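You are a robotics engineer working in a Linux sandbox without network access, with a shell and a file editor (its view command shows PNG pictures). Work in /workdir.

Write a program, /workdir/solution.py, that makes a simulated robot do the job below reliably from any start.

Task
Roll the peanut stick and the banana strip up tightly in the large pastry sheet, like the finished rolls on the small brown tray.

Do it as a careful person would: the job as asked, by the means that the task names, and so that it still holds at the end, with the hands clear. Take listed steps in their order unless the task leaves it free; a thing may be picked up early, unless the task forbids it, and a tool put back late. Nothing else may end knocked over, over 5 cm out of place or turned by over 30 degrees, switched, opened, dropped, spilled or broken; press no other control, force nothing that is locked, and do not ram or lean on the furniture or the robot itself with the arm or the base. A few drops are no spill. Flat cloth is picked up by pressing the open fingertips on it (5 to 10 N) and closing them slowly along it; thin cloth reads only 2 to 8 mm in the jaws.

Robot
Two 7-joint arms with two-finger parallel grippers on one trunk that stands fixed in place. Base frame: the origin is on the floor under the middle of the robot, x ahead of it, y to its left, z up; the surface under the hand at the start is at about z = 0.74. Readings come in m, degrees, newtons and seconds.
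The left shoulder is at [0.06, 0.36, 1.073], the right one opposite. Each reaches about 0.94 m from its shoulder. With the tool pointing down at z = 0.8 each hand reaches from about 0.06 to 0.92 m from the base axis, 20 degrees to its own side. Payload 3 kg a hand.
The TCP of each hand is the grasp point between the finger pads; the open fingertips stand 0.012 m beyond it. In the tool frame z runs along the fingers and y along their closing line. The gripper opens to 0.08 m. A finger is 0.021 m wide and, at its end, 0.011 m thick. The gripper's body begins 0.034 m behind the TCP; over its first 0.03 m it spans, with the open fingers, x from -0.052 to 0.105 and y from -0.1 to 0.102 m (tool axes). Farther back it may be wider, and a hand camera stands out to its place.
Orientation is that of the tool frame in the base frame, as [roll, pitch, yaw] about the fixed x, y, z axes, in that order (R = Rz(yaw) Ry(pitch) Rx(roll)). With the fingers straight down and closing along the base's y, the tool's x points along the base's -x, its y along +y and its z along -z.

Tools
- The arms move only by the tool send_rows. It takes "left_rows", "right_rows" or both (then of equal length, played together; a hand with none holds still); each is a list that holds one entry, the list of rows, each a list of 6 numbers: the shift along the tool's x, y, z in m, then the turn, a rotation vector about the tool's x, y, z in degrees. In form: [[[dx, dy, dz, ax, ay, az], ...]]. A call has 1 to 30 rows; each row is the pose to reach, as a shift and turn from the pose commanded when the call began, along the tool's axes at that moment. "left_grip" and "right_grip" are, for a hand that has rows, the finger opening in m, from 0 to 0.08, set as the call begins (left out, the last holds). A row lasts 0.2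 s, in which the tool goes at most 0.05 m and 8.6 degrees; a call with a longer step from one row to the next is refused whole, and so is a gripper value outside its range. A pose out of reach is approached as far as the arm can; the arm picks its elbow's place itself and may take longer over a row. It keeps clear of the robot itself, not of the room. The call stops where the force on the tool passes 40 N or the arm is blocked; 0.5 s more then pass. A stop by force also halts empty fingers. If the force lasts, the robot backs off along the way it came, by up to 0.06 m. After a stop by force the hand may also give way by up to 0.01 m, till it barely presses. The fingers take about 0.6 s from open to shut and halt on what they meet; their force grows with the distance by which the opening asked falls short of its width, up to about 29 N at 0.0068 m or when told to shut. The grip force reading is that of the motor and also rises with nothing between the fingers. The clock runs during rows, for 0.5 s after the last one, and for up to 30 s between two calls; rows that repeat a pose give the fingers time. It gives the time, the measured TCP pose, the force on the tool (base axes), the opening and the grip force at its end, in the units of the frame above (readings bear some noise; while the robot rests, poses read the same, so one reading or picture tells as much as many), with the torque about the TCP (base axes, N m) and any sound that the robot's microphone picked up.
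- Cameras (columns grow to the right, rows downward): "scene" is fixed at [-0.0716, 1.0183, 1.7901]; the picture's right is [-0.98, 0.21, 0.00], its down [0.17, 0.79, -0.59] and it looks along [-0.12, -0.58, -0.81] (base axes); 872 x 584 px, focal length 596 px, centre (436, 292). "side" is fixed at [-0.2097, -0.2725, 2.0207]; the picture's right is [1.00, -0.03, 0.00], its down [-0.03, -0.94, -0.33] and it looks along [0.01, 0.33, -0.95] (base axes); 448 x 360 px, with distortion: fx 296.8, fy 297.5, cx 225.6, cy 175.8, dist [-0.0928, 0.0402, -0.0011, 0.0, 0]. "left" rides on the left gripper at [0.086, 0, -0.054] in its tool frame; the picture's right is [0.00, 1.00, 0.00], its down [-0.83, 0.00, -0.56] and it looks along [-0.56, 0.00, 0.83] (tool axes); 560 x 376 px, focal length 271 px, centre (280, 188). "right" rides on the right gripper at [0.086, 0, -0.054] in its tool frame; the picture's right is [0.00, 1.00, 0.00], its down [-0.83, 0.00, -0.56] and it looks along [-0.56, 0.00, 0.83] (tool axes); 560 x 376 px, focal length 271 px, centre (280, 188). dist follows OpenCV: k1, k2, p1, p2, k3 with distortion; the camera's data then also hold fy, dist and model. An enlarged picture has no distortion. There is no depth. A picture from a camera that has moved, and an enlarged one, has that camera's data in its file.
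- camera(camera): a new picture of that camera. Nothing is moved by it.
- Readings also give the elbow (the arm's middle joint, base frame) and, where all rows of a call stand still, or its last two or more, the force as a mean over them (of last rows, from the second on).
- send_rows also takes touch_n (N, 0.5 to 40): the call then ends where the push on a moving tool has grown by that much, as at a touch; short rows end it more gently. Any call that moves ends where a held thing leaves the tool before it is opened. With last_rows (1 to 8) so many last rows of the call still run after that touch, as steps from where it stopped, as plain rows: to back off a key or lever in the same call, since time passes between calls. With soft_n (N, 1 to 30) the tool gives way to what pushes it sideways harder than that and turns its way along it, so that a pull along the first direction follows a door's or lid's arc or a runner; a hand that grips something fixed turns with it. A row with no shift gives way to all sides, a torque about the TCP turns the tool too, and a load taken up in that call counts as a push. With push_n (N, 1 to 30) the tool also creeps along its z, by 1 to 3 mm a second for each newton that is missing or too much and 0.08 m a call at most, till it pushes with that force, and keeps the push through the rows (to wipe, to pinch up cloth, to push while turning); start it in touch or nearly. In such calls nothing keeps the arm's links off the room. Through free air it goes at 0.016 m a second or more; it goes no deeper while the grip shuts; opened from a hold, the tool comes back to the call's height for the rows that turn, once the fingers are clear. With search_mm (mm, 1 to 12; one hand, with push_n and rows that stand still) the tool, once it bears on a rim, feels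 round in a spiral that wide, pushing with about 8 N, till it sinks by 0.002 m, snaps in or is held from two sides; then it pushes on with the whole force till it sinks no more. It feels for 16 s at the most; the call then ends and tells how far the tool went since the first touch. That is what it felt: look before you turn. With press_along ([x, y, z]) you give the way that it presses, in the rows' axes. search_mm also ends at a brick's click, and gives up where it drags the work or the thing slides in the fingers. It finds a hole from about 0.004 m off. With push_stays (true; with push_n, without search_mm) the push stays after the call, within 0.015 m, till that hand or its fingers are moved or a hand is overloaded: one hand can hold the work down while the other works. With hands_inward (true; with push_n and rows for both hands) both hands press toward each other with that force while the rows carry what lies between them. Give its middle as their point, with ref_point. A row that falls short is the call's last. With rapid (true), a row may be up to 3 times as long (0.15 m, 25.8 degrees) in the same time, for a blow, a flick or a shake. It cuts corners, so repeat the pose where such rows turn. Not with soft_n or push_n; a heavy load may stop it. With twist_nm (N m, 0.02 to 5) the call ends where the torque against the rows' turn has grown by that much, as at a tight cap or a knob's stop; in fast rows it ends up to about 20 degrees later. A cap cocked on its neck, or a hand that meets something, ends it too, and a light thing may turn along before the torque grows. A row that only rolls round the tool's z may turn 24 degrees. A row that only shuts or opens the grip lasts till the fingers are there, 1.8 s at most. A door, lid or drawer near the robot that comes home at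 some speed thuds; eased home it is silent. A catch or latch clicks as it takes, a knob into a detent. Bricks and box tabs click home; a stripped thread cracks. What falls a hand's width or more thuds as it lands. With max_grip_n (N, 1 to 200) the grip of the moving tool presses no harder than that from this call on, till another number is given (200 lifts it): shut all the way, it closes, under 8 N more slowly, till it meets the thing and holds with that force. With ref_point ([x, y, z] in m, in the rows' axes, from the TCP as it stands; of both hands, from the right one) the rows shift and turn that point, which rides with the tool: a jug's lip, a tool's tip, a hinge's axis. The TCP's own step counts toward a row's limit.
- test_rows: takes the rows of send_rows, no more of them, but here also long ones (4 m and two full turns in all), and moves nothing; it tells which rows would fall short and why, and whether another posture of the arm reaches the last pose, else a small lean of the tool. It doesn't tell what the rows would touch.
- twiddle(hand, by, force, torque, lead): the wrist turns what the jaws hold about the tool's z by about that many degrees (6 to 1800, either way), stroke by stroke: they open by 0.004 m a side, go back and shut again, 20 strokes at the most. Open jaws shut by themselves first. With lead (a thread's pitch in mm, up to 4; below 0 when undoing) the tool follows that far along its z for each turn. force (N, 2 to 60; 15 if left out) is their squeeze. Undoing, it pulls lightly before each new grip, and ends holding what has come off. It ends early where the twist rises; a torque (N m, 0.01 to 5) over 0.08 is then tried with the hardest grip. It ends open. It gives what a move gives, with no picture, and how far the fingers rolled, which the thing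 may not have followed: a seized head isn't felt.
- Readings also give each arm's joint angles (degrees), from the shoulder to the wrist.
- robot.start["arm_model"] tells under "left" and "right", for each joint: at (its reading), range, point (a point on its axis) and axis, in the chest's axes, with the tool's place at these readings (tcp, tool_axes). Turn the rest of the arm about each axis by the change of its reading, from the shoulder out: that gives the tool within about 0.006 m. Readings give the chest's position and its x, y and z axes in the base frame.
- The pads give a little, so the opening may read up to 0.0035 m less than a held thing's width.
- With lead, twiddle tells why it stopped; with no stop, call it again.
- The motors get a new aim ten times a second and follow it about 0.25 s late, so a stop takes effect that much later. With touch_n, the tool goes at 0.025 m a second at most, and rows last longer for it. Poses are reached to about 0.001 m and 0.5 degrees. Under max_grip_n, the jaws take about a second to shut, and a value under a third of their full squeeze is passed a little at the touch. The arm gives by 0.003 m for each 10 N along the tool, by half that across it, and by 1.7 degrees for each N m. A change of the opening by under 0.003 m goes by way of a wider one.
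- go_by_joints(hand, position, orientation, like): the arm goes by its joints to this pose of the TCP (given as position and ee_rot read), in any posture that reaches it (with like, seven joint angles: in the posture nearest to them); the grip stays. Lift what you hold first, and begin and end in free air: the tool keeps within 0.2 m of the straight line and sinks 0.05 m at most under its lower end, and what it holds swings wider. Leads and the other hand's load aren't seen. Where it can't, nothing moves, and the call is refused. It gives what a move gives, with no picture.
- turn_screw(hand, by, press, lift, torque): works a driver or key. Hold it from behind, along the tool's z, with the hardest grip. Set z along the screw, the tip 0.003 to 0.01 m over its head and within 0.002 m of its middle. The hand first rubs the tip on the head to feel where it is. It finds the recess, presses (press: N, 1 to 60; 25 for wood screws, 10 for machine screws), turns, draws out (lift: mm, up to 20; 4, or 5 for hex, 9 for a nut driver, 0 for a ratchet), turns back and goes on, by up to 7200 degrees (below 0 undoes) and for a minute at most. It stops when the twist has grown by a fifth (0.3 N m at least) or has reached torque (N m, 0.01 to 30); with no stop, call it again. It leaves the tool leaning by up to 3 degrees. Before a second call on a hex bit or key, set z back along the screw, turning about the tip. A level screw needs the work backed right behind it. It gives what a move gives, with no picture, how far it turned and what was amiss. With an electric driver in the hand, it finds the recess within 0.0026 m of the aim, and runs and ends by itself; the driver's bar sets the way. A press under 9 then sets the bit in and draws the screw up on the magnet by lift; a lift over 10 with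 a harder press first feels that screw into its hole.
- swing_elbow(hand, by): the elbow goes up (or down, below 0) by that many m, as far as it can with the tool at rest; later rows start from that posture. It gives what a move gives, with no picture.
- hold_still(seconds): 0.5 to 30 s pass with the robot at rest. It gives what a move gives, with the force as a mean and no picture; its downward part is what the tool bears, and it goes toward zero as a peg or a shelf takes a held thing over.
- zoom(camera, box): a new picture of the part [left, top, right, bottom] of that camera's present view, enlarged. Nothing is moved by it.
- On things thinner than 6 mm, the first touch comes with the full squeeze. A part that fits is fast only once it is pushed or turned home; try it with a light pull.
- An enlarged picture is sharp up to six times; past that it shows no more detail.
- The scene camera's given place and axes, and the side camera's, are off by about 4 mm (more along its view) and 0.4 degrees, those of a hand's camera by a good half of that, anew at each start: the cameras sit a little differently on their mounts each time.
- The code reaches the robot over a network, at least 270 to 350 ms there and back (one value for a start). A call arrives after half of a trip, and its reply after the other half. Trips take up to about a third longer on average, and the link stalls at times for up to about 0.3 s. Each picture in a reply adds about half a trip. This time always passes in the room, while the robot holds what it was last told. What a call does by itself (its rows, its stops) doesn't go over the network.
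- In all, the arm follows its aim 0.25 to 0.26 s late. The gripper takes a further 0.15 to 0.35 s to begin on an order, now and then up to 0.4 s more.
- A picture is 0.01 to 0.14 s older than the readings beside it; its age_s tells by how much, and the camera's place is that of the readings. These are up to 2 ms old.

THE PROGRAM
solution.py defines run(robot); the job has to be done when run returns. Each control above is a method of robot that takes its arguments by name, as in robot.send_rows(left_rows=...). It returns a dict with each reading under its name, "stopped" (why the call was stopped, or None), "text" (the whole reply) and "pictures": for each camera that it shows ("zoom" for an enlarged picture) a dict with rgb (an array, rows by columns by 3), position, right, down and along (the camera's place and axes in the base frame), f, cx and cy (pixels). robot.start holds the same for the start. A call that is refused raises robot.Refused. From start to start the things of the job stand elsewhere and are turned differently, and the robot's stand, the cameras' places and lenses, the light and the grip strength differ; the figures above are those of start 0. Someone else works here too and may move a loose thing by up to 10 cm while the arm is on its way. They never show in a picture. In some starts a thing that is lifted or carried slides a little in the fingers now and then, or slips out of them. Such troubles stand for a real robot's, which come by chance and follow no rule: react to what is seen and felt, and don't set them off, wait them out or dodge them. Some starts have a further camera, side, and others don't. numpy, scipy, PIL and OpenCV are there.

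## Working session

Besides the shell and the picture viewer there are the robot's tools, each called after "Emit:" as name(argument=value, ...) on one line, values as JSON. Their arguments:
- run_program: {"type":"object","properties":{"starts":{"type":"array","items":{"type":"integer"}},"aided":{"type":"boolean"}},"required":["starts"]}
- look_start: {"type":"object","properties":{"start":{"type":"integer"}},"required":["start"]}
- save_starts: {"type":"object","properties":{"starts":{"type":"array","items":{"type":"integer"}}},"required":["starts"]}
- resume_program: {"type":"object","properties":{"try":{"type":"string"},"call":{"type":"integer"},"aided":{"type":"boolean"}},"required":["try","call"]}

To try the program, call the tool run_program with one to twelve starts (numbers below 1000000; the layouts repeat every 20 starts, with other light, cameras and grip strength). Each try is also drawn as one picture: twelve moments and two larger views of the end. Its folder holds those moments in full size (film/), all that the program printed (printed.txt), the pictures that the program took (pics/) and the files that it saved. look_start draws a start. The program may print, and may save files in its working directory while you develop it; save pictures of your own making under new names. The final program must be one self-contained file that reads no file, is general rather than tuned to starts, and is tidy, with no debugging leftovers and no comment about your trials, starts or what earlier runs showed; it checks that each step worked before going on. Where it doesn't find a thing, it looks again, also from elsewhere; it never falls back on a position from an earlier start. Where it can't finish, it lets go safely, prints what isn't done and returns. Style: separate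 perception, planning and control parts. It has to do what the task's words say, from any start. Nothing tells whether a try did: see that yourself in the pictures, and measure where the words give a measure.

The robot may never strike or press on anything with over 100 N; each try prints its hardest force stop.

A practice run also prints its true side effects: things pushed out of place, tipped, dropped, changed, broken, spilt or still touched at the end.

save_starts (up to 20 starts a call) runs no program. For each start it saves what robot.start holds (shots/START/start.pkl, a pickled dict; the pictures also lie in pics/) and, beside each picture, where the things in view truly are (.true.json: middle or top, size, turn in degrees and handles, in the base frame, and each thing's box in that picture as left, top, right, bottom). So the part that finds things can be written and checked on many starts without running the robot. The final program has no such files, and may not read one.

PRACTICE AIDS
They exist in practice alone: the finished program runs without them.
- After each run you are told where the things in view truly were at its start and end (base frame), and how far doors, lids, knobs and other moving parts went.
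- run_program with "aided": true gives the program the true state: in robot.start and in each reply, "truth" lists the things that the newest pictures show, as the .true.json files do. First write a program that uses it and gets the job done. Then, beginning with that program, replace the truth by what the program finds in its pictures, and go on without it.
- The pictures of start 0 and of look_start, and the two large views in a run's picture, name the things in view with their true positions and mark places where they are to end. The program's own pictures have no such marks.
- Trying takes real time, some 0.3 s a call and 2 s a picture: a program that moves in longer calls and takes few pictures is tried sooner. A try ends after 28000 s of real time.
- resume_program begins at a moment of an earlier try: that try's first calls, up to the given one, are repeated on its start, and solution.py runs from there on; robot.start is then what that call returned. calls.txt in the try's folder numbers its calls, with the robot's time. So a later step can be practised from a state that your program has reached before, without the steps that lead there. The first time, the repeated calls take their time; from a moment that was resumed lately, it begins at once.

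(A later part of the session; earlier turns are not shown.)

View /workdir/dev/m.png

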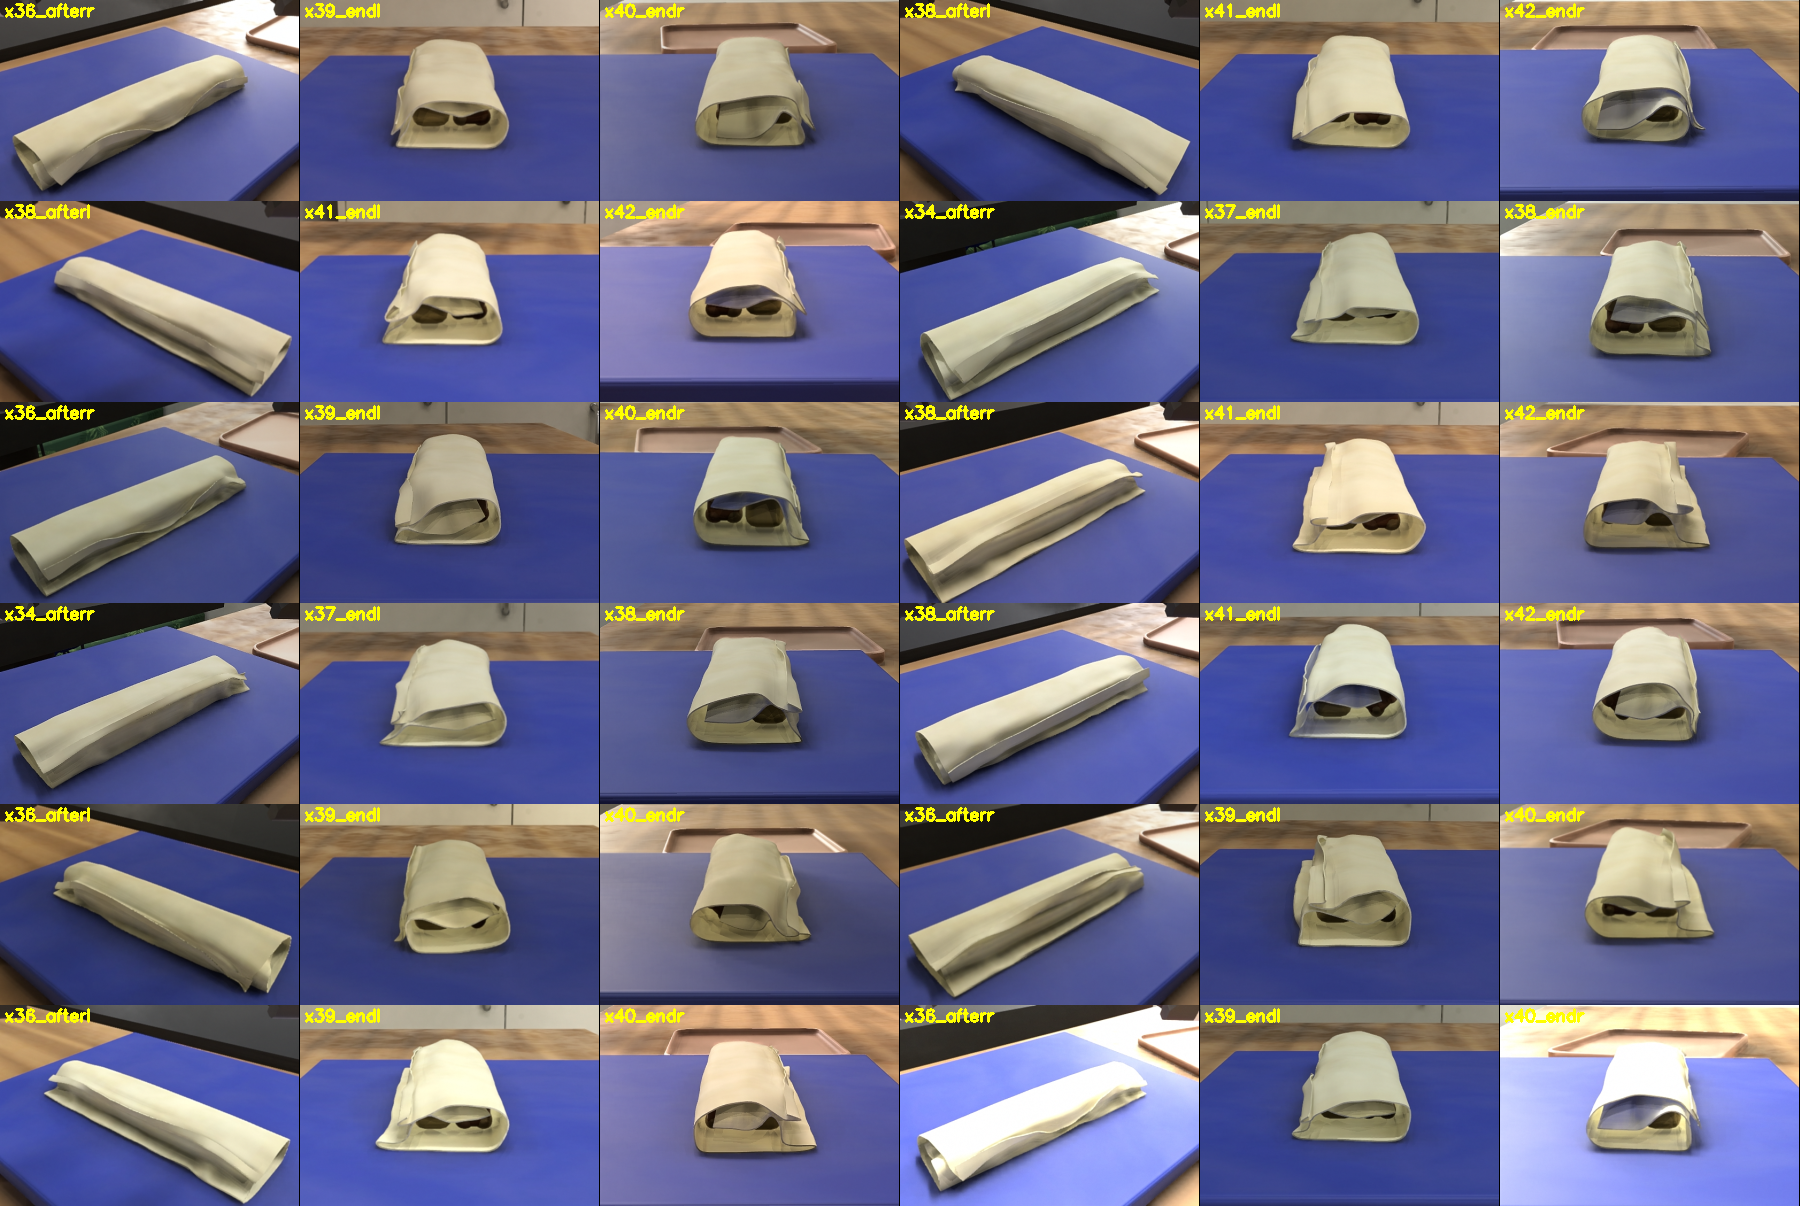

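```bash
cd /workdir; wc -l dev/main.py; sed -n 1,330p dev/main.py
```

```text
930 dev/main.py
"""Roll the peanut stick and the banana strip up tightly in the large pastry sheet.

The hands slide the limp sheet till its far edge stands out over the rim of the board, lay the fillings side by side
on it, scoop that edge up and wind the far flap round them. Then they pinch up the near edge, wind the near flap
taut round the bundle and smooth the seam down.

Work on the board is planned in the board's frame: u away from the robot, v to its left, z up from the board's top.
Lengths are in metres, angles in degrees.
"""
from dataclasses import dataclass

import cv2
import numpy as np
from scipy import ndimage
from scipy.optimize import least_squares
from scipy.spatial.transform import Rotation

HANDS = {'left': 1, 'right': -1}
FAR, NEAR = 1, -1
FILLINGS = PEANUT, BANANA = 'peanut stick', 'banana strip'

TABLE = 0.74
BOARD_HALF = np.array([0.11, 0.14])
BOARD_THICKNESS = 0.016
STICK_LENGTH, STICK_WIDTH = 0.12, 0.016

SHOULDERS = {'left': np.array([0.06, 0.36]), 'right': np.array([0.06, -0.36])}
FINGERTIP = 0.012               # from the TCP to the ends of the fingers
FINGER = 0.011                  # a fingertip's thickness
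OPEN = 0.08


class GiveUp(Exception):
    """A step could not be done."""


# ---------------------------------------------------------------------------------------------------- geometry

def turn(axis, degrees):
    return Rotation.from_euler(axis, degrees, degrees=True).as_matrix()


def pointing_down(yaw):
    return turn('z', yaw) @ np.diag([-1.0, 1.0, -1.0])


def line_angle(degrees):
    """The angle of a line without a direction, between -90 and 90."""
    return (degrees + 90) % 180 - 90


class Board:
    """The board's frame."""

    def __init__(self, x, y, yaw):
        self.origin = np.array([x, y, TABLE + BOARD_THICKNESS])
        self.yaw, self.axes = yaw, turn('z', yaw)

    def to_base(self, points):
        return self.origin + np.asarray(points, float) @ self.axes.T

    def from_base(self, points):
        return (np.asarray(points, float) - self.origin) @ self.axes

    def tip(self, hand, u, v, z, tilt=0.0, yaw=0.0):
        """The pose with the fingertips at (u, v, z), closing along u, and with the hand's camera outboard."""
        axes = self.axes @ turn('z', yaw) @ turn('y', tilt) @ pointing_down(-90 * HANDS[hand])
        return self.to_base([u, v, z]) - FINGERTIP * axes[:, 2], axes


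# -------------------------------------------------------------------------------------------------- perception

# Pictures are balanced so that the table has the colour WOOD. A tint is (log red/green, log green/blue), less WOOD's.
WOOD = np.array([134.0, 100.0, 65.0])
PALETTE = {'wood': (0.0, 0.0), PEANUT: (0.24, 0.18), BANANA: (-0.11, 0.18), 'dish': (-0.05, -0.22),
           'tray': (0.35, -0.06), 'sheet': (-0.23, -0.23), 'board': (-0.41, -1.0)}
BEVEL = 0.0008                  # the board's rounded rim shows this much inside its true one


class View:
    """A hand camera's picture with its geometry. mount is the error of the camera's seat: shift and turn."""

    def __init__(self, picture, mount=np.zeros(6)):
        self.picture = picture
        axes = np.array([picture['right'], picture['down'], picture['along']], float).T
        self.position = np.array(picture['position'], float) + axes @ mount[:3]
        self.axes = axes @ Rotation.from_rotvec(mount[3:]).as_matrix()
        self.focal, self.centre = picture['f'], np.array([picture['cx'], picture['cy']]) - 0.5

    def pixels(self, points):
        local = (np.asarray(points) - self.position) @ self.axes
        return self.centre + self.focal * local[..., :2] / np.maximum(local[..., 2:], 1e-3)

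    def on_plane(self, pixels, z):
        rays = (np.asarray(pixels) - self.centre) / self.focal @ self.axes[:, :2].T + self.axes[:, 2]
        return self.position + rays * (z - self.position[2]) / np.minimum(rays[..., 2:], -1e-3)

    def colours(self, points):
        """The colours at a grid of points; NaN outside the picture."""
        at = self.pixels(points).astype(np.float32)
        return cv2.remap(self.picture['rgb'].astype(np.float32), at[..., 0], at[..., 1], cv2.INTER_LINEAR,
                         borderValue=(np.nan,) * 3)

    def tints(self, points):
        return chroma(self.colours(points)) - chroma(WOOD)


def chroma(rgb):
    logs = np.log(rgb + 4.0)
    return logs[..., :2] - logs[..., 1:]


def blueness(rgb):
    return (rgb[..., 2] - rgb[..., 0]) / (rgb[..., 2] + rgb[..., 0] + 10.0)


def white_balance(picture):
    """Gains of red, green and blue, from the table: the warmest of the common colours in front of the robot."""
    x, y = np.meshgrid(np.arange(0.3, 0.85, 0.005), np.arange(-0.3, 0.5, 0.005))
    samples = View(picture).colours(np.dstack([x, y, np.full_like(x, TABLE)]))
    samples = samples[~np.isnan(samples).any(-1)]
    if len(samples) < 500:
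        raise GiveUp('the table is not in view')
    warmest_first = samples[np.argsort(blueness(samples))]
    return WOOD / np.median(warmest_first[len(samples) // 10:len(samples) // 3], axis=0)


def shares(tints):
    """How far each tint belongs to each thing of the palette, from 0 to 1."""
    distance = np.nan_to_num((tints[..., None, :] - np.array(list(PALETTE.values()))) ** 2 @ [1.0, 0.6], nan=9.0)
    weight = np.exp(-np.minimum(distance / 0.006, 60))
    weight /= weight.sum(-1, keepdims=True) + np.exp(-10)
    return dict(zip(PALETTE, np.moveaxis(weight.astype(np.float32), -1, 0)))


def rough_board(view):
    """The board, as the blue patch of its size with something pale on it; None if there is none."""
    blue = ndimage.binary_opening(blueness(view.picture['rgb']) > 0.2, iterations=2)
    patches, _ = ndimage.label(ndimage.binary_dilation(blue, iterations=4))
    for patch in np.argsort(-np.bincount(patches[blue]))[:3]:
        pixels = np.argwhere(blue & (patches == patch))[:, ::-1]
        if len(pixels) < 500:
            break
        points = view.on_plane(pixels, TABLE + BOARD_THICKNESS)[:, :2]
        (x, y), size, angle = cv2.minAreaRect(points.astype(np.float32))
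        if np.abs(np.sort(size) - 2 * BOARD_HALF).max() > 0.035:
            continue
        board = Board(x, y, line_angle(angle if size[0] < size[1] else angle + 90))
        u, v = np.meshgrid(*np.linspace(-BOARD_HALF, BOARD_HALF, 20).T)
        if np.mean(blueness(view.colours(board.to_base(np.dstack([u, v, 0 * u])))) < 0) > 0.05:
            return board
    return None


def rim_points(view, board, reach):
    """Rows of (column, row, axis, sign): where blue meets wood, within reach of the rims that face from the camera."""
    found = []
    eye = board.from_base(view.position)
    across = np.arange(-reach, reach, 0.0002)
    for axis, sign in ((0, 1), (0, -1), (1, 1), (1, -1)):
        if sign * eye[axis] > BOARD_HALF[axis] - 0.003:
            continue
        along = np.arange(0.012 - BOARD_HALF[1 - axis], BOARD_HALF[1 - axis] - 0.012, 0.005)
        grid = np.zeros((len(along), len(across), 3))
        grid[..., axis] = sign * (BOARD_HALF[axis] + across)
        grid[..., 1 - axis] = along[:, None]
        points = board.to_base(grid)
        for line, rgb in zip(points, view.colours(points)):
            if np.isnan(rgb).any() or blueness(rgb[:8].mean(0)) < 0.15 or blueness(rgb[-8:].mean(0)) > -0.1:
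                continue
            level = rgb[:, 2] - rgb[:, 0]
            share = (level - level[-8:].mean()) / (level[:8].mean() - level[-8:].mean())
            rim = np.argmax(share < 0.5)
            if rim > 8 and np.mean(share[:rim] > 0.7) > 0.6 and np.mean(share[rim:] < 0.3) > 0.6:
                found.append([*view.pixels(line[rim - 1:rim + 1].mean(0)), axis, sign])
    return np.array(found).reshape(-1, 4)


def rim_errors(view, board, points):
    local = board.from_base(view.on_plane(points[:, :2], board.origin[2]))
    axis, sign = points[:, 2].astype(int), points[:, 3]
    return sign * local[np.arange(len(local)), axis] - BOARD_HALF[axis] + BEVEL


def fit_board(shots, board, mounts, free_mounts=False):
    """Fit the board to its rims in shots [(hand, picture)], and the cameras' mounts too if they are free.

    Returns the board and the mounts; the board is None if the pictures don't show it near where it was.
    """
    play = np.array([0.002, 0.002, 0.003, 0.004, 0.004, 0.004])

    def unpack(x):
        fitted = dict(zip(HANDS, x[3:].reshape(2, 6) * play)) if free_mounts else mounts
        return Board(x[0] / 1000, x[1] / 1000, x[2]), fitted

    def residuals(x, rims):
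        trial, seats = unpack(x)
        errors = [rim_errors(View(picture, seats[hand]), trial, rim) for (hand, picture), rim in zip(shots, rims)]
        return np.r_[np.concatenate(errors) * 1000, x[3:] * 0.7]

    x = np.r_[board.origin[:2] * 1000, board.yaw, np.zeros(12 if free_mounts else 0)]
    for reach in (0.022, 0.008, 0.005):
        rims = [rim_points(View(picture, mounts[hand]), board, reach) for hand, picture in shots]
        axes = np.concatenate(rims)[:, 2]
        if min(np.sum(axes == 0), np.sum(axes == 1)) < 10:
            return None, mounts
        fit = least_squares(residuals, x, args=(rims,), loss='soft_l1', f_scale=0.5)
        x = fit.x
        board, mounts = unpack(x)
    return (board if np.median(np.abs(fit.fun)) < 0.8 else None), mounts


@dataclass
class Stick:
    middle: np.ndarray          # x, y, z in the base frame
    yaw: float

    def is_near(self, other):
        return np.linalg.norm(self.middle - other.middle) < 0.015 and abs(line_angle(self.yaw - other.yaw)) < 10


def bar_kernel(yaw, cell):
    """A filter that gives the mean over a filling at this yaw, less the mean over a band round it."""
    span = np.arange(-int(0.08 / cell), int(0.08 / cell) + 1) * cell
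    along, across = np.moveaxis(np.abs(np.dstack(np.meshgrid(span, span)) @ turn('z', yaw)[:2, :2]), -1, 0)
    past_end = along - STICK_LENGTH / 2
    core = (past_end < -0.002) & (across < 0.006)
    band = (past_end < 0.018) & (across < 0.02) & ((past_end > 0.008) | (across > 0.014))
    return core / core.sum() - band / band.sum()


def find_stick(view, board, name, around, radius):
    """The best bar of this filling's colour and size within radius of a point; None if there is none."""
    cell = radius / 130
    x, y = np.meshgrid(*[c + np.arange(-radius, radius, cell) for c in around[:2]])
    points = np.dstack([x, y, np.full_like(x, TABLE + 0.002 + STICK_WIDTH / 2)])
    on_board = (np.abs(board.from_base(points)[..., :2]) < BOARD_HALF).all(-1)
    points[on_board, 2] = board.origin[2] + 0.001 + STICK_WIDTH / 2

    # The tray's wall has the colour of the peanut stick, and the stick's nuts that of the table.
    share = shares(view.tints(points))
    by_tray = ndimage.maximum_filter(ndimage.uniform_filter(share['tray'], int(0.02 / cell)), int(0.06 / cell)) > 0.4
    evidence = ndimage.grey_closing(share[name] * ~by_tray, int(0.008 / cell))

    matches = {yaw: cv2.filter2D(evidence, -1, bar_kernel(yaw, cell), borderType=cv2.BORDER_CONSTANT)
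               for yaw in range(0, 180, 6)}
    yaw, match = max(matches.items(), key=lambda item: item[1].max())
    if match.max() < 0.45:
        return None
    rough = Stick(points[np.unravel_index(match.argmax(), match.shape)], yaw)
    return fit_stick(view, view.pixels(points[evidence > 0.5]), rough)


def fit_stick(view, pixels, rough):
    """Fit a filling to the pixels of its colour that lie about a rough estimate."""
    middle, yaw = rough.middle, rough.yaw
    sides, tops = view.on_plane(pixels, middle[2]), view.on_plane(pixels, middle[2] + 0.4 * STICK_WIDTH)
    for _ in range(3):
        axes = turn('z', yaw)
        along, across, _ = ((sides - middle) @ axes).T
        own = (np.abs(along) < STICK_LENGTH / 2 + 0.015) & (np.abs(across) < 0.012)
        slope, offset = np.polyfit(along[own], across[own], 1)
        middle = middle + axes @ [np.percentile((tops[own] - middle) @ axes[:, 0], [1, 99]).mean(), offset, 0]
        yaw += np.degrees(np.arctan(slope))
    return Stick(middle, yaw)


def find_on_board(views, board, name):
    """A filling that lies on the board, as the mean of the views that show it; None if none does."""
    sticks = [find_stick(view, board, name, board.origin, 0.15) for view in views.values()]
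    sticks = [stick for stick in sticks if stick is not None and stick.middle[2] > board.origin[2]]
    if not sticks:
        return None
    yaw = sticks[0].yaw + np.mean([line_angle(stick.yaw - sticks[0].yaw) for stick in sticks])
    return Stick(np.mean([stick.middle for stick in sticks], axis=0), yaw)


class Pastry:
    """The outline of the pastry from above at height z, each half from the camera on its own side."""

    def __init__(self, views, board, z=0.0005):
        self.u, self.v = np.arange(-0.15, 0.15, 0.0005), np.arange(-0.135, 0.135, 0.001)
        u, v = np.meshgrid(self.u, self.v)
        points = board.to_base(np.dstack([u, v, np.full_like(u, z)]))
        tints = np.where((v > 0)[..., None], views['left'].tints(points), views['right'].tints(points))
        share = shares(tints)
        beneath = np.where((v > 0)[..., None], *[
            board.from_base(views[hand].on_plane(views[hand].pixels(points), board.origin[2])) for hand in HANDS])
        over_board = (np.abs(beneath[..., :2]) < BOARD_HALF - 0.003).all(-1)
        covered = np.where(over_board, tints[..., 1] > -0.52, share['sheet'] > 0.5)
        covered = ndimage.binary_opening(ndimage.binary_closing(covered, np.ones((1, 5))), np.ones((4, 8)))
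        patches, _ = ndimage.label(covered)
        self.mask = covered & (patches == np.bincount(patches[covered & over_board], minlength=1).argmax())
        self.filling = {name: share[name] * self.mask for name in FILLINGS}

    @property
    def found(self):
        return self.mask.any(axis=1).sum() * (self.v[1] - self.v[0]) > STICK_LENGTH

    @property
    def middle(self):
        """The v of the pastry's middle."""
        return float(np.average(self.v, weights=self.mask.sum(axis=1)))

    def reach(self, side, v, spread=0.008):
        """How far along u the pastry reaches to this side, about v."""
        rows = self.mask[np.abs(self.v - v) < spread]
        ends = [side * np.max(side * self.u[row]) for row in rows if row.any()]
        if not ends:
            raise GiveUp('the edge of the pastry sheet is not to be seen')
        return float(np.median(ends))

    def width(self, v):
        return self.reach(FAR, v) - self.reach(NEAR, v)

    def sides(self, u, spread=0.008):
        """The v of the pastry's right and left edges, about u."""
        columns = self.mask.T[np.abs(self.u - u) < spread]
        ends = [self.v[column][[0, -1]] for column in columns if column.any()]
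        if not ends:
            raise GiveUp('the sides of the pastry sheet are not to be seen')
        return np.median(ends, axis=0)

    def edge(self, side):
        """The far or near edge: the v of its middle, and its u where each hand works."""
        v = float(self.sides(self.reach(side, self.middle) - side * 0.025).mean())
        return Edge(v, {hand: self.reach(side, v + sign * HAND_SPAN) for hand, sign in HANDS.items()})

    def bare(self):
        """The share of its top that is to be seen, of the filling that shows more."""
```

```bash
cd /workdir; sed -n 330,720p dev/main.py
```

```text
        """The share of its top that is to be seen, of the filling that shows more."""
        area = max(self.filling[name].sum() for name in FILLINGS) * (self.u[1] - self.u[0]) * (self.v[1] - self.v[0])
        return float(area / (STICK_LENGTH * STICK_WIDTH))


@dataclass
class Edge:
    v: float
    u: dict

    @property
    def middle(self):
        return float(np.mean(list(self.u.values())))

    @property
    def overhangs(self):
        return np.abs(list(self.u.values())) - BOARD_HALF[0]


class Eyes:
    """The two hand cameras, with what has been learnt of their mounts and colours."""

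    def __init__(self, robot):
        self.robot = robot
        self.mounts = {hand: np.zeros(6) for hand in HANDS}
        self.gains = {}

    def look(self, hand):
        picture = self.robot.camera(camera=hand)['pictures'][hand]
        if hand not in self.gains:
            self.gains[hand] = white_balance(picture)
        return View(dict(picture, rgb=picture['rgb'] * self.gains[hand]), self.mounts[hand])

    def calibrate(self, shots, board):
        """Learn the mounts from shots of the board from several sides. Returns the board, or None."""
        board, mounts = fit_board(shots, board, self.mounts, free_mounts=True)
        if board is not None:
            self.mounts = mounts
        return board


# ---------------------------------------------------------------------------------------------------- planning

HAND_SPAN = 0.068               # from the middle of the sheet to each hand that takes its edge
SLIDE_SPAN = 0.06               # to each hand that slides it
SURVEY_SPAN = 0.105             # and to each hand that looks at it

PRESS_INSET = 0.02              # from the edge to the fingertips that slide the sheet
SLIDE_OPENING = 0.012
STROKE = 0.046                  # the longest slide that is made without looking
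OVERHANG = 0.010                # of the edge that is to be taken, and the least and most that will do
OVERHANG_RANGE = (0.0065, 0.0135)

STICK_OPENING = 0.027           # of the jaws round a filling, and round the pair of them
PAIR_OPENING = 0.068
INNER_FLAP = 0.064              # from the far edge to the fillings
LAY_GAP = 0.017                 # from the middle of the pair to each filling, as they are laid down

PINCH_OPENING = 0.035
PINCH_INSET = 0.025             # from the edge to the inner pad of the jaws that pinch it

SEAM_STROKES = (0.0, -0.036, 0.036, -0.072, 0.072)      # along the roll, from its middle
SEAM_OPENING = 0.047            # of the jaws that stroke the seam down, and what they press the roll to
PRESSED_WIDTH = 0.036
ROLL_WIDTH = 0.039              # once it has sprung back, and the most that counts as tight
TIGHT_WIDTH = 0.048


def rest_pose(hand, aside=0.33):
    return np.array([0.5, HANDS[hand] * aside, 1.03]), pointing_down(-90 * HANDS[hand])


def camera_pose(target, distance, heading, pitch):
    """The pose from which the hand's camera looks at target, along heading and pitch below the horizon."""
    axes = turn('z', heading) @ turn('y', pitch - 56) @ pointing_down(0)
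    sight = turn('z', heading) @ turn('y', pitch) @ [1, 0, 0]
    return np.asarray(target) - distance * sight - axes @ [0.086, 0, -0.054], axes


def both_hands(board, v, waypoints, span=HAND_SPAN):
    """Both hands' poses for waypoints (u, z, tilt), either side of v."""
    return {hand: [board.tip(hand, u, v + sign * span, z, tilt) for u, z, tilt in waypoints]
            for hand, sign in HANDS.items()}


def slide_stroke(board, edge):
    """Each hand's poses for one stroke that slides the far edge square toward the rim, under the leading fingers."""
    lead = SLIDE_OPENING / 2 + FINGER
    tilt = np.degrees(np.arctan(0.0012 / lead))
    skew = np.arctan2(edge.u['right'] - edge.u['left'], 2 * HAND_SPAN)
    way = BOARD_HALF[0] + OVERHANG - edge.middle
    part = 1 / np.ceil((abs(way) + abs(np.tan(skew)) * SLIDE_SPAN) / STROKE)

    poses = {}
    for hand, sign in HANDS.items():
        ahead = -sign * np.tan(skew) * SLIDE_SPAN
        start = edge.middle + ahead - PRESS_INSET - lead
        shift = part * (way - ahead)
        slip = np.clip(shift, -0.001, 0.001)
        stations = ((-slip, 0.04, 0), (-slip, 0.004, 0), (-slip, 0.002, 0), (slip, -0.0014, 0),
                    (shift + slip, -0.0014, part), (shift + slip, 0.003, part))
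        poses[hand] = [board.tip(hand, start + u, edge.v + sign * SLIDE_SPAN * np.cos(skew * (1 - done)), z + 0.0012,
                                 tilt, np.degrees(skew) * (1 - done)) for u, z, done in stations]
    return poses


class Scoop:
    """The way of the outer fingers up under the overhanging far edge, and of the inner ones toward them."""

    TILT, DEPTH, LIFT, SLOPE = np.radians(15.0), 0.009, 0.003, 0.5
    OPENING = (DEPTH + 0.0025) / np.sin(TILT)

    def __init__(self, board, edge):
        self.board, self.v = board, edge.v
        self.touch = edge.overhangs - self.DEPTH * np.tan(self.TILT)

    def poses(self, stations, opening):
        """Both hands' poses for stations (out, z) of the outer fingertips, out being counted from the rim."""
        inward, upward = np.cos(self.TILT) * opening / 2, np.sin(self.TILT) * opening / 2
        poses = {hand: [] for hand in HANDS}
        for outs, z in stations:
            for (hand, sign), out in zip(HANDS.items(), np.broadcast_to(outs, 2)):
                poses[hand].append(self.board.tip(hand, BOARD_HALF[0] + out - inward, self.v + sign * HAND_SPAN,
                                                  z + upward, np.degrees(self.TILT)))
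        return poses

    def beside(self, z):
        return self.poses([(self.touch + 0.006, z)], self.OPENING)

    def lift(self):
        return self.poses([(np.maximum(self.touch - 0.001 - self.SLOPE * (z + self.DEPTH), 0.002), z)
                           for z in (-self.DEPTH, -0.005, 0.0, self.LIFT)], self.OPENING)

    def closing(self):
        """(opening, poses) in small steps, so that the outer fingers stay under the edge."""
        openings = np.linspace(self.OPENING, 0, int(np.ceil(self.OPENING / 0.009)) + 1)[1:]
        return [(opening, self.poses([(max(-0.006, -0.002 - 0.003 * i), self.LIFT)], opening))
                for i, opening in enumerate(openings)]


def pinch_poses(board, edge, z):
    """Both hands astride the near edge, with the inner fingers over the sheet."""
    return {hand: [board.tip(hand, edge.u[hand] + PINCH_INSET - PINCH_OPENING / 2, edge.v + sign * HAND_SPAN, z)]
            for hand, sign in HANDS.items()}


@dataclass
class Flap:
    side: int
    bite: float                 # how much of the flap the jaws take up
    drag: float                 # how far taking it draws the fillings along
    tilt: float                 # of the hands as they take it
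    height: float               # of the bundle under it
    taut: float                 # how far it is drawn beyond its length

    def arc(self, edge, foot):
        """Waypoints (u, z, tilt) that carry the edge over the bundle, whose foot is at u = foot, and draw it taut."""
        side, lean = self.side, -self.side * 25.0
        length = abs(edge.middle - foot) - self.bite
        radius = length - self.height + 0.003
        foot += side * self.drag
        rise = [(foot + side * 0.85 * length * np.cos(angle), 0.85 * length * np.sin(angle), self.tilt * part)
                for angle, part in zip(np.radians([25, 45, 65]), (1.0, 0.67, 0.33))]
        radii = radius * np.array([0.9, 0.92, 0.95, 1.0])
        over = [(foot - side * reach * np.sin(angle), self.height + reach * np.cos(angle), lean * part)
                for angle, reach, part in zip(np.radians([0, 25, 50, 70]), radii, (0, 0.3, 0.6, 0.9))]
        return rise + over + [(foot - side * (radius + self.taut), self.height + 0.005, lean)]


FAR_FLAP = Flap(FAR, bite=0.011, drag=0.0, tilt=15.0, height=0.0175, taut=0.003)
NEAR_FLAP = Flap(NEAR, bite=0.018, drag=0.010, tilt=0.0, height=0.0195, taut=0.006)


def lies_at(board, stick, u, v, slack):
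    """Whether a filling lies along v at this place."""
    if stick is None:
        return False
    off_u, off_v, _ = np.abs(board.from_base(stick.middle) - [u, v, 0])
    return off_u < slack and off_v < slack + 0.003 and abs(line_angle(stick.yaw - board.yaw - 90)) < 8


def fetching_hand(stick):
    """The hand on the stick's side, unless the stick lies too near that shoulder."""
    near, other = sorted(HANDS, key=lambda hand: np.linalg.norm(stick.middle[:2] - SHOULDERS[hand]))
    cramped = np.linalg.norm(stick.middle[:2] - SHOULDERS[near]) < 0.31
    return other if cramped and np.linalg.norm(stick.middle[:2] - SHOULDERS[other]) < 0.82 else near


def grasp_pose(hand, stick, above=0.0):
    """Jaws across the stick, with the fingertips a little under its middle."""
    outboard = -90 * HANDS[hand]
    return stick.middle + [0, 0, FINGERTIP - 0.003 + above], pointing_down(outboard + line_angle(stick.yaw - outboard))


# ----------------------------------------------------------------------------------------------------- control

class Arms:
    """Moves the hands to poses (position, axes) in the base frame."""

    ELBOW_OUT = [-35, 60, 68, 120, -72, 58, -15]
    ELBOW_HEIGHT = 1.17

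    def __init__(self, robot):
        self.robot, self.state = robot, robot.start
        self.aim = {hand: self.pose(hand) for hand in HANDS}

    def pose(self, hand):
        turned = Rotation.from_euler('xyz', self.state[hand + '_ee_rot'], degrees=True)
        return np.array(self.state[hand + '_position'], float), turned.as_matrix()

    def opening(self, hand):
        return self.state[hand + '_grip_width']

    def path(self, goals, step, swing):
        """Poses row by row through each hand's goals, the hands keeping pace."""
        paths = {hand: [self.aim[hand]] for hand in goals}
        for poses in zip(*goals.values()):
            legs = {hand: (position - paths[hand][-1][0], Rotation.from_matrix(paths[hand][-1][1].T @ axes).as_rotvec())
                    for hand, (position, axes) in zip(goals, poses)}
            rows = max(max(np.linalg.norm(shift) / step, np.degrees(np.linalg.norm(spin)) / swing)
                       for shift, spin in legs.values())
            for hand, (shift, spin) in legs.items():
                position, axes = paths[hand][-1]
                paths[hand] += [(position + shift * part, axes @ Rotation.from_rotvec(spin * part).as_matrix())
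                                for part in np.linspace(0, 1, int(rows) + 2)[1:]]
        return {hand: path[1:] for hand, path in paths.items()}

    def move(self, goals, grip=None, step=0.045, swing=8.0, hold=0, **options):
        """Go through goals {hand: [poses]}. Returns whether the hands got there without being stopped."""
        paths = {hand: path + path[-1:] * hold for hand, path in self.path(goals, step, swing).items()}
        if grip is not None:
            options.setdefault('max_grip_n', 200)
        for first in range(0, len(next(iter(paths.values()))), 30):
            call = dict(options)
            for hand, path in paths.items():
                start, start_axes = self.aim[hand]
                call[hand + '_rows'] = [[[*(start_axes.T @ (position - start)).tolist(),
                                          *Rotation.from_matrix(start_axes.T @ axes).as_rotvec(degrees=True).tolist()]
                                         for position, axes in path[first:first + 30]]]
                if grip is not None:
                    call[hand + '_grip'] = float(grip)
                self.aim[hand] = path[first:first + 30][-1]
            self.state = self.robot.send_rows(**call)
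            if self.state['stopped']:
                self.aim.update({hand: self.pose(hand) for hand in goals})
                return False
        return all([self.take_stock(hand) for hand in goals])

    def take_stock(self, hand):
        """Go on from where the hand truly is. Returns whether that is where it was sent."""
        (position, axes), (wanted, wanted_axes) = self.pose(hand), self.aim[hand]
        askew = np.degrees(Rotation.from_matrix(axes.T @ wanted_axes).magnitude()) > 2.0
        self.aim[hand] = position, axes if askew else wanted_axes
        return not askew and np.linalg.norm(position - wanted) < 0.012

    def stay(self, hands, grip=None, hold=0, **options):
        return self.move({hand: [self.aim[hand]] for hand in hands}, grip, hold=hold, **options)

    def let_go(self, hands, opening):
        self.stay(hands, opening, hold=2, max_grip_n=12)

    def holding_sheet(self):
        return all(self.opening(hand) > 0.0007 for hand in HANDS)

    def rise(self, hands, by, step=0.015):
        return self.move({hand: [(self.aim[hand][0] + [0, 0, by], self.aim[hand][1])] for hand in hands}, step=step)

    def elbows_in(self):
        return [hand for hand in HANDS if self.state[hand + '_elbow'][2] > self.ELBOW_HEIGHT + 0.12]

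    def spread_elbow(self, hand, pose):
        """Go to pose with the elbow swung outward, which keeps the forearms apart when the hands work side by side."""
        angles = Rotation.from_matrix(pose[1]).as_euler('xyz', degrees=True)
        try:
            self.state = self.robot.go_by_joints(hand=hand, position=pose[0].tolist(), orientation=angles.tolist(),
                                                 like=self.ELBOW_OUT)
            _, y, z = self.state[hand + '_elbow']
            if z > self.ELBOW_HEIGHT + 0.03 and HANDS[hand] * y > SHOULDERS['left'][1]:
                self.state = self.robot.swing_elbow(hand=hand, by=self.ELBOW_HEIGHT - z)
            self.aim[hand] = self.pose(hand)
        except self.robot.Refused:
            self.aim[hand] = self.pose(hand)
            self.move({hand: [pose]})


# ----------------------------------------------------------------------------------------------------- the job

class Job:
    def __init__(self, robot):
        self.arms, self.eyes = Arms(robot), Eyes(robot)
        self.board = None

    def steps(self):
        return [('finding the pastry board', self.find_board),
                ('laying the fillings on the sheet', self.lay_fillings),
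                ('winding the far flap', self.wind_far_flap),
                ('winding the near flap', self.wind_near_flap),
                ('firming the roll', self.firm_roll)]

    def withdraw(self):
        """Let go, and take both hands up and aside."""
        arms = self.arms
        for hand in HANDS:
            if arms.aim[hand][0][2] < TABLE + 0.1:
                arms.let_go([hand], min(OPEN, arms.opening(hand) + 0.02))
                arms.rise([hand], 0.08)
        arms.move({hand: [rest_pose(hand)] for hand in HANDS}, OPEN)

    def spread_elbow(self, hand, board):
        """Bring the hand to its side of the board with the elbow out. Returns its pose."""
        aside = board.tip(hand, 0.05, HANDS[hand] * 0.17, 0.15)
        self.arms.move({other: [rest_pose(other)] for other in HANDS if other != hand})
        self.arms.spread_elbow(hand, aside)
        return aside

    # Looking

    def find_board(self):
        """Find the board, and calibrate both cameras on its rim."""
        for _ in range(3):
            board = self.search_board()
            shots = []
            for hand, sign in HANDS.items():
                aside = self.spread_elbow(hand, board)
                for distance, heading, pitch in ((0.30, 0, 80), (0.24, -90 * sign, 70)):
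                    self.arms.move({hand: [camera_pose(board.origin, distance, board.yaw + heading, pitch)]})
                    shots.append((hand, self.eyes.look(hand).picture))
                self.arms.move({hand: [aside]})
            self.arms.move(both_hands(board, 0.0, [(0.07, 0.11, 0)], span=SURVEY_SPAN))
            shots += [(hand, self.eyes.look(hand).picture) for hand in HANDS]
            self.board = self.eyes.calibrate(shots, board)
            if self.board is not None:
                return
        raise GiveUp('the rim of the pastry board could not be measured')

    def search_board(self):
        for x, shift, z in ((0.5, 0.0, 1.03), (0.45, 0.15, 1.12), (0.45, -0.15, 1.12), (0.65, 0.0, 1.12)):
            self.arms.move({hand: [(np.array([x, sign * 0.33 + shift, z]), rest_pose(hand)[1])]
                            for hand, sign in HANDS.items()}, OPEN)
            for hand in HANDS:
                board = rough_board(self.eyes.look(hand))
                if board is not None:
                    return board
        raise GiveUp('the pastry board was not found')

    def survey(self, u):
        """Views of board and sheet from above u, or failing that from elsewhere. The board's frame is kept true."""
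        for viewpoint in ((u, 0.11, 0), (u, 0.11, 0), (0.0, 0.16, 0)):
            above = both_hands(self.board, 0.0, [viewpoint], span=SURVEY_SPAN)
            self.arms.move(above, OPEN)
            for hand in self.arms.elbows_in():
                self.spread_elbow(hand, self.board)
                self.arms.move(above)
            views = {hand: self.eyes.look(hand) for hand in HANDS}
            board, _ = fit_board([(hand, view.picture) for hand, view in views.items()], self.board, self.eyes.mounts)
            self.board = board or self.search_board()
            if board and Pastry(views, board).found:
                return views
        raise GiveUp('the pastry sheet is not to be seen on its board')

    def search_stick(self, name):
        """Look for a filling beside the board, on it, and then further round."""
        for hand, u, v in (('left', 0.0, 0.42), ('right', 0.0, -0.2), ('left', 0.15, 0.6), ('left', 0.15, 0.25)):
            sign = HANDS[hand]
            position = np.array([0.48 + u, self.board.origin[1] + v, 1.02])
            self.arms.move({other: [(position, rest_pose(hand)[1]) if other == hand else rest_pose(other, 0.42)]
                            for other in HANDS}, OPEN)
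            stick = find_stick(self.eyes.look(hand), self.board, name, position - [0, sign * 0.15, 0], 0.36)
            if stick is not None:
                return stick
        raise GiveUp(f'the {name} was not found')

    # Sliding the sheet

    def slide_out(self):
        """Slide the sheet till its far edge stands out over the rim. Returns that edge and the last views."""
        for _ in range(9):
            views = self.survey(0.06)
            edge = Pastry(views, self.board).edge(FAR)
            if OVERHANG_RANGE[0] < edge.overhangs.min() and edge.overhangs.max() < OVERHANG_RANGE[1]:
                return edge, views
            self.slide(slide_stroke(self.board, edge))
        raise GiveUp("the sheet's edge could not be brought out over the board's rim")

    def slide(self, poses):
        """Make a stroke, in which the fingers bear on the sheet only while they move."""
        def leg(first, last):
            return {hand: way[first:last] for hand, way in poses.items()}

        if self.arms.move(leg(0, 1), SLIDE_OPENING) and self.arms.move(leg(1, 2), step=0.012):
            self.arms.move(leg(2, None), step=0.0025)
```

```bash
cd /workdir; sed -n 720,1200p dev/main.py
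```

```text
            self.arms.move(leg(2, None), step=0.0025)
        self.arms.rise(HANDS, 0.03)

    # Laying the fillings

    def lay_fillings(self):
        """Lay both fillings on the sheet, along its far edge, and push them together."""
        for _ in range(4):
            edge, views = self.slide_out()
            u = edge.middle - INNER_FLAP - STICK_WIDTH
            astray = {name: place for name, place in zip(FILLINGS, (u - LAY_GAP, u + LAY_GAP))
                      if not lies_at(self.board, find_on_board(views, self.board, name), place, edge.v, slack=0.011)}
            for name, place in astray.items():
                self.lay(name, place, edge.v)
            if not astray:
                width = self.squeeze(u, edge.v, PAIR_OPENING, 0.0, max_grip_n=8)
                if abs(width - 2 * STICK_WIDTH) < 0.005:
                    return
        raise GiveUp('the fillings do not lie side by side on the sheet')

    def lay(self, name, u, v):
        stick = self.search_stick(name)
        for _ in range(6):
            hand = fetching_hand(stick)
            if self.pick(hand, name, stick):
                self.put(hand, u, v)
            self.arms.let_go([hand], STICK_OPENING)
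            self.arms.rise([hand], 0.06, step=0.03)
            stick = find_stick(self.eyes.look(hand), self.board, name, self.arms.aim[hand][0], 0.16)
            stick = stick or self.search_stick(name)
            if lies_at(self.board, stick, u, v, slack=0.005):
                return
        raise GiveUp(f'the {name} could not be laid on the sheet')

    def pick(self, hand, name, stick):
        """Take a filling where it is seen from right above. Returns whether it is in the jaws."""
        arms = self.arms
        arms.move({other: [rest_pose(other, 0.55 if other == 'left' else 0.42)] for other in HANDS if other != hand})
        for _ in range(4):
            arms.move({hand: [grasp_pose(hand, stick, above=0.075)]}, STICK_OPENING)
            expected, stick = stick, find_stick(self.eyes.look(hand), self.board, name, stick.middle, 0.16)
            if stick is None:
                return False
            if stick.is_near(expected):
                break
        else:
            return False
        if not arms.move({hand: [grasp_pose(hand, stick, above=0.022)]}, step=0.02):
            return False
        if not arms.move({hand: [grasp_pose(hand, stick)]}, step=0.003, touch_n=4):
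            arms.rise([hand], 0.001)
        for _ in range(2):
            arms.stay([hand], 0.0, max_grip_n=12)
            if arms.opening(hand) < STICK_WIDTH:
                return arms.opening(hand) > STICK_WIDTH - 0.005
            # The dish's rim is in the jaws too: grip above it.
            arms.let_go([hand], STICK_OPENING)
            arms.rise([hand], 0.004)
        return False

    def put(self, hand, u, v):
        """Carry the filling low to the sheet and lower it till it touches."""
        arms = self.arms
        above = self.board.tip(hand, u, v, 0.035)
        lifted = np.r_[arms.aim[hand][0][:2], above[0][2]], arms.aim[hand][1]
        if arms.move({hand: [lifted]}, step=0.015) and arms.move({hand: [above]}, step=0.03):
            if arms.move({hand: [self.board.tip(hand, u, v, 0.014)]}, step=0.01):
                arms.move({hand: [self.board.tip(hand, u, v, 0.003)]}, step=0.0015, touch_n=2.5)

    def straddle(self, u, v, opening):
        """Stroke down both sides of what lies at (u, v). Returns the hand, or None if it met something and left."""
        arms, hand = self.arms, 'left' if self.board.origin[1] > 0 else 'right'
        arms.move({other: [self.board.tip(hand, u, v, 0.05) if other == hand else rest_pose(other)] for other in HANDS},
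                  opening)
        arms.move({hand: [self.board.tip(hand, u, v, 0.032)]}, step=0.01)
        if arms.move({hand: [self.board.tip(hand, u, v, 0.004)]}, step=0.004, touch_n=6):
            return hand
        arms.rise([hand], 0.045)
        return None

    def step_off(self, hand):
        self.arms.let_go([hand], 0.072)
        self.arms.rise([hand], 0.045)

    def squeeze(self, u, v, opening, closed, **options):
        """Press together what lies at (u, v). Returns its width, or 0 if the jaws did not get round it."""
        hand = self.straddle(u, v, opening)
        if hand is None:
            return 0.0
        self.arms.stay([hand], closed, hold=2, **options)
        width = self.arms.opening(hand)
        self.step_off(hand)
        return width

    # Winding

    def wind_far_flap(self):
        for _ in range(4):
            edge, views = self.slide_out()
            sticks = [find_on_board(views, self.board, name) for name in FILLINGS]
            if any(stick is None for stick in sticks):
                raise GiveUp('a filling is no longer on the sheet')
            foot = max(self.board.from_base(stick.middle)[0] for stick in sticks) + STICK_WIDTH / 2
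            if self.scoop_edge(edge) and self.carry_over(FAR_FLAP, edge, foot) and self.is_wound(FAR, edge, foot):
                return
        raise GiveUp('the far flap of the sheet could not be wound round the fillings')

    def wind_near_flap(self):
        for _ in range(4):
            views = self.survey(-0.02)
            edge = Pastry(views, self.board).edge(NEAR)
            foot = Pastry(views, self.board, z=0.015).reach(FAR, edge.v, spread=0.04) - 2 * STICK_WIDTH - 0.003
            if self.pinch_edge(edge) and self.carry_over(NEAR_FLAP, edge, foot) and self.is_wound(NEAR, edge, foot):
                return
        raise GiveUp('the near flap of the sheet could not be wound round the fillings')

    def is_wound(self, side, edge, foot):
        """True if this side's flap is off the board and hides the fillings, False if it lies flat for another try."""
        pastry = Pastry(self.survey(foot - side * STICK_WIDTH), self.board, z=0.01)
        lengths = [side * (pastry.reach(side, edge.v + along) - foot) for along in (-0.06, 0, 0.06)]
        if max(lengths) < 0.025 and pastry.bare() < 0.3:
            return True
        if min(lengths) > 0.045:
            return False
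        raise GiveUp('a flap of the sheet lies crumpled against the fillings')

    def scoop_edge(self, edge):
        """Take the overhanging far edge in both hands. Returns whether both hold it; if not, they let go again."""
        arms, scoop = self.arms, Scoop(self.board, edge)
        if (arms.move(scoop.beside(0.04), scoop.OPENING) and arms.move(scoop.beside(0.03), step=0.012)
                and arms.move(scoop.beside(-scoop.DEPTH), step=0.012) and arms.move(scoop.lift(), step=0.003)):
            for opening, poses in scoop.closing():
                arms.move(poses, opening, hold=0 if opening else 3)
            if arms.holding_sheet():
                return True
        self.leave_edge()
        return False

    def pinch_edge(self, edge):
        """Pinch up the near edge in both hands. Returns whether both hold it; if not, they let go again."""
        arms = self.arms
        if (arms.move(pinch_poses(self.board, edge, 0.03), PINCH_OPENING)
                and arms.move(pinch_poses(self.board, edge, 0.004), step=0.012) and arms.stay(HANDS, hold=5, push_n=8)):
            arms.stay(HANDS, 0.0, hold=4, push_n=8)
            lifted = pinch_poses(self.board, edge, 0.006)
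            if any(arms.move(lifted, 0.0, hold=2) for _ in range(3)) and arms.holding_sheet():
                return True
        arms.rise(HANDS, 0.002)
        self.leave_edge()
        return False

    def leave_edge(self):
        self.arms.let_go(HANDS, 0.04)
        self.arms.rise(HANDS, 0.04, step=0.008)

    def carry_over(self, flap, edge, foot):
        """Carry the held edge over the bundle and stroke it out. If it slips, lay it back and return False."""
        arms, arc = self.arms, flap.arc(edge, foot)
        way_back = {hand: [arms.aim[hand]] for hand in HANDS}
        for waypoints in (arc[:3], arc[3:6]):
            poses = both_hands(self.board, edge.v, waypoints)
            if not (arms.move(poses, step=0.007, swing=4) and arms.holding_sheet()):
                arms.move(way_back, step=0.007, swing=4)
                self.leave_edge()
                return False
            way_back = {hand: poses[hand][::-1] + way_back[hand] for hand in HANDS}
        arms.move(both_hands(self.board, edge.v, arc[6:]), step=0.007, swing=4)
        arms.stay(HANDS, 0.008)
        u, z, tilt = arc[-1]
        away = [(u - flap.side * 0.012, z + 0.002, tilt), (u - flap.side * 0.02, 0.055, 0)]
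        arms.move(both_hands(self.board, edge.v, away), step=0.006)
        return True

    def tuck_seam(self, u, v):
        """Lay the seam against a hollow end of the roll with the far finger alone, so as not to crush it."""
        hand = self.straddle(u, v, SEAM_OPENING)
        if hand is not None:
            inward = (SEAM_OPENING - PRESSED_WIDTH) / 2
            self.arms.move({hand: [self.board.tip(hand, u - inward, v, 0.004)]}, step=0.0015)
            self.step_off(hand)

    def firm_roll(self):
        """Stroke the seam down all along the roll, and again where the roll is still too wide."""
        roll, loose = Pastry(self.survey(0.03), self.board, z=0.012), SEAM_STROKES
        for _ in range(3):
            for v in np.add(loose, roll.middle):
                u = roll.reach(NEAR, v, spread=0.012) + ROLL_WIDTH / 2
                if abs(v - roll.middle) < STICK_LENGTH / 2:
                    self.squeeze(u, v, SEAM_OPENING, PRESSED_WIDTH)
                else:
                    self.tuck_seam(u, v)
            roll = Pastry(self.survey(0.03), self.board, z=0.012)
            if roll.bare() > 0.1:
                raise GiveUp('a filling shows from under the sheet')
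            loose = [along for along in SEAM_STROKES if roll.width(roll.middle + along) > TIGHT_WIDTH]
            if not loose:
                return
        raise GiveUp('the roll is not tight all along')


def run(robot):
    job = Job(robot)
    to_do = job.steps()
    try:
        while to_do:
            to_do[0][1]()
            to_do.pop(0)
    except (GiveUp, robot.Refused) as reason:
        print(f'Stopped: {reason}. Not done: {", ".join(name for name, _ in to_do)}.')
    finally:
        job.withdraw()
```

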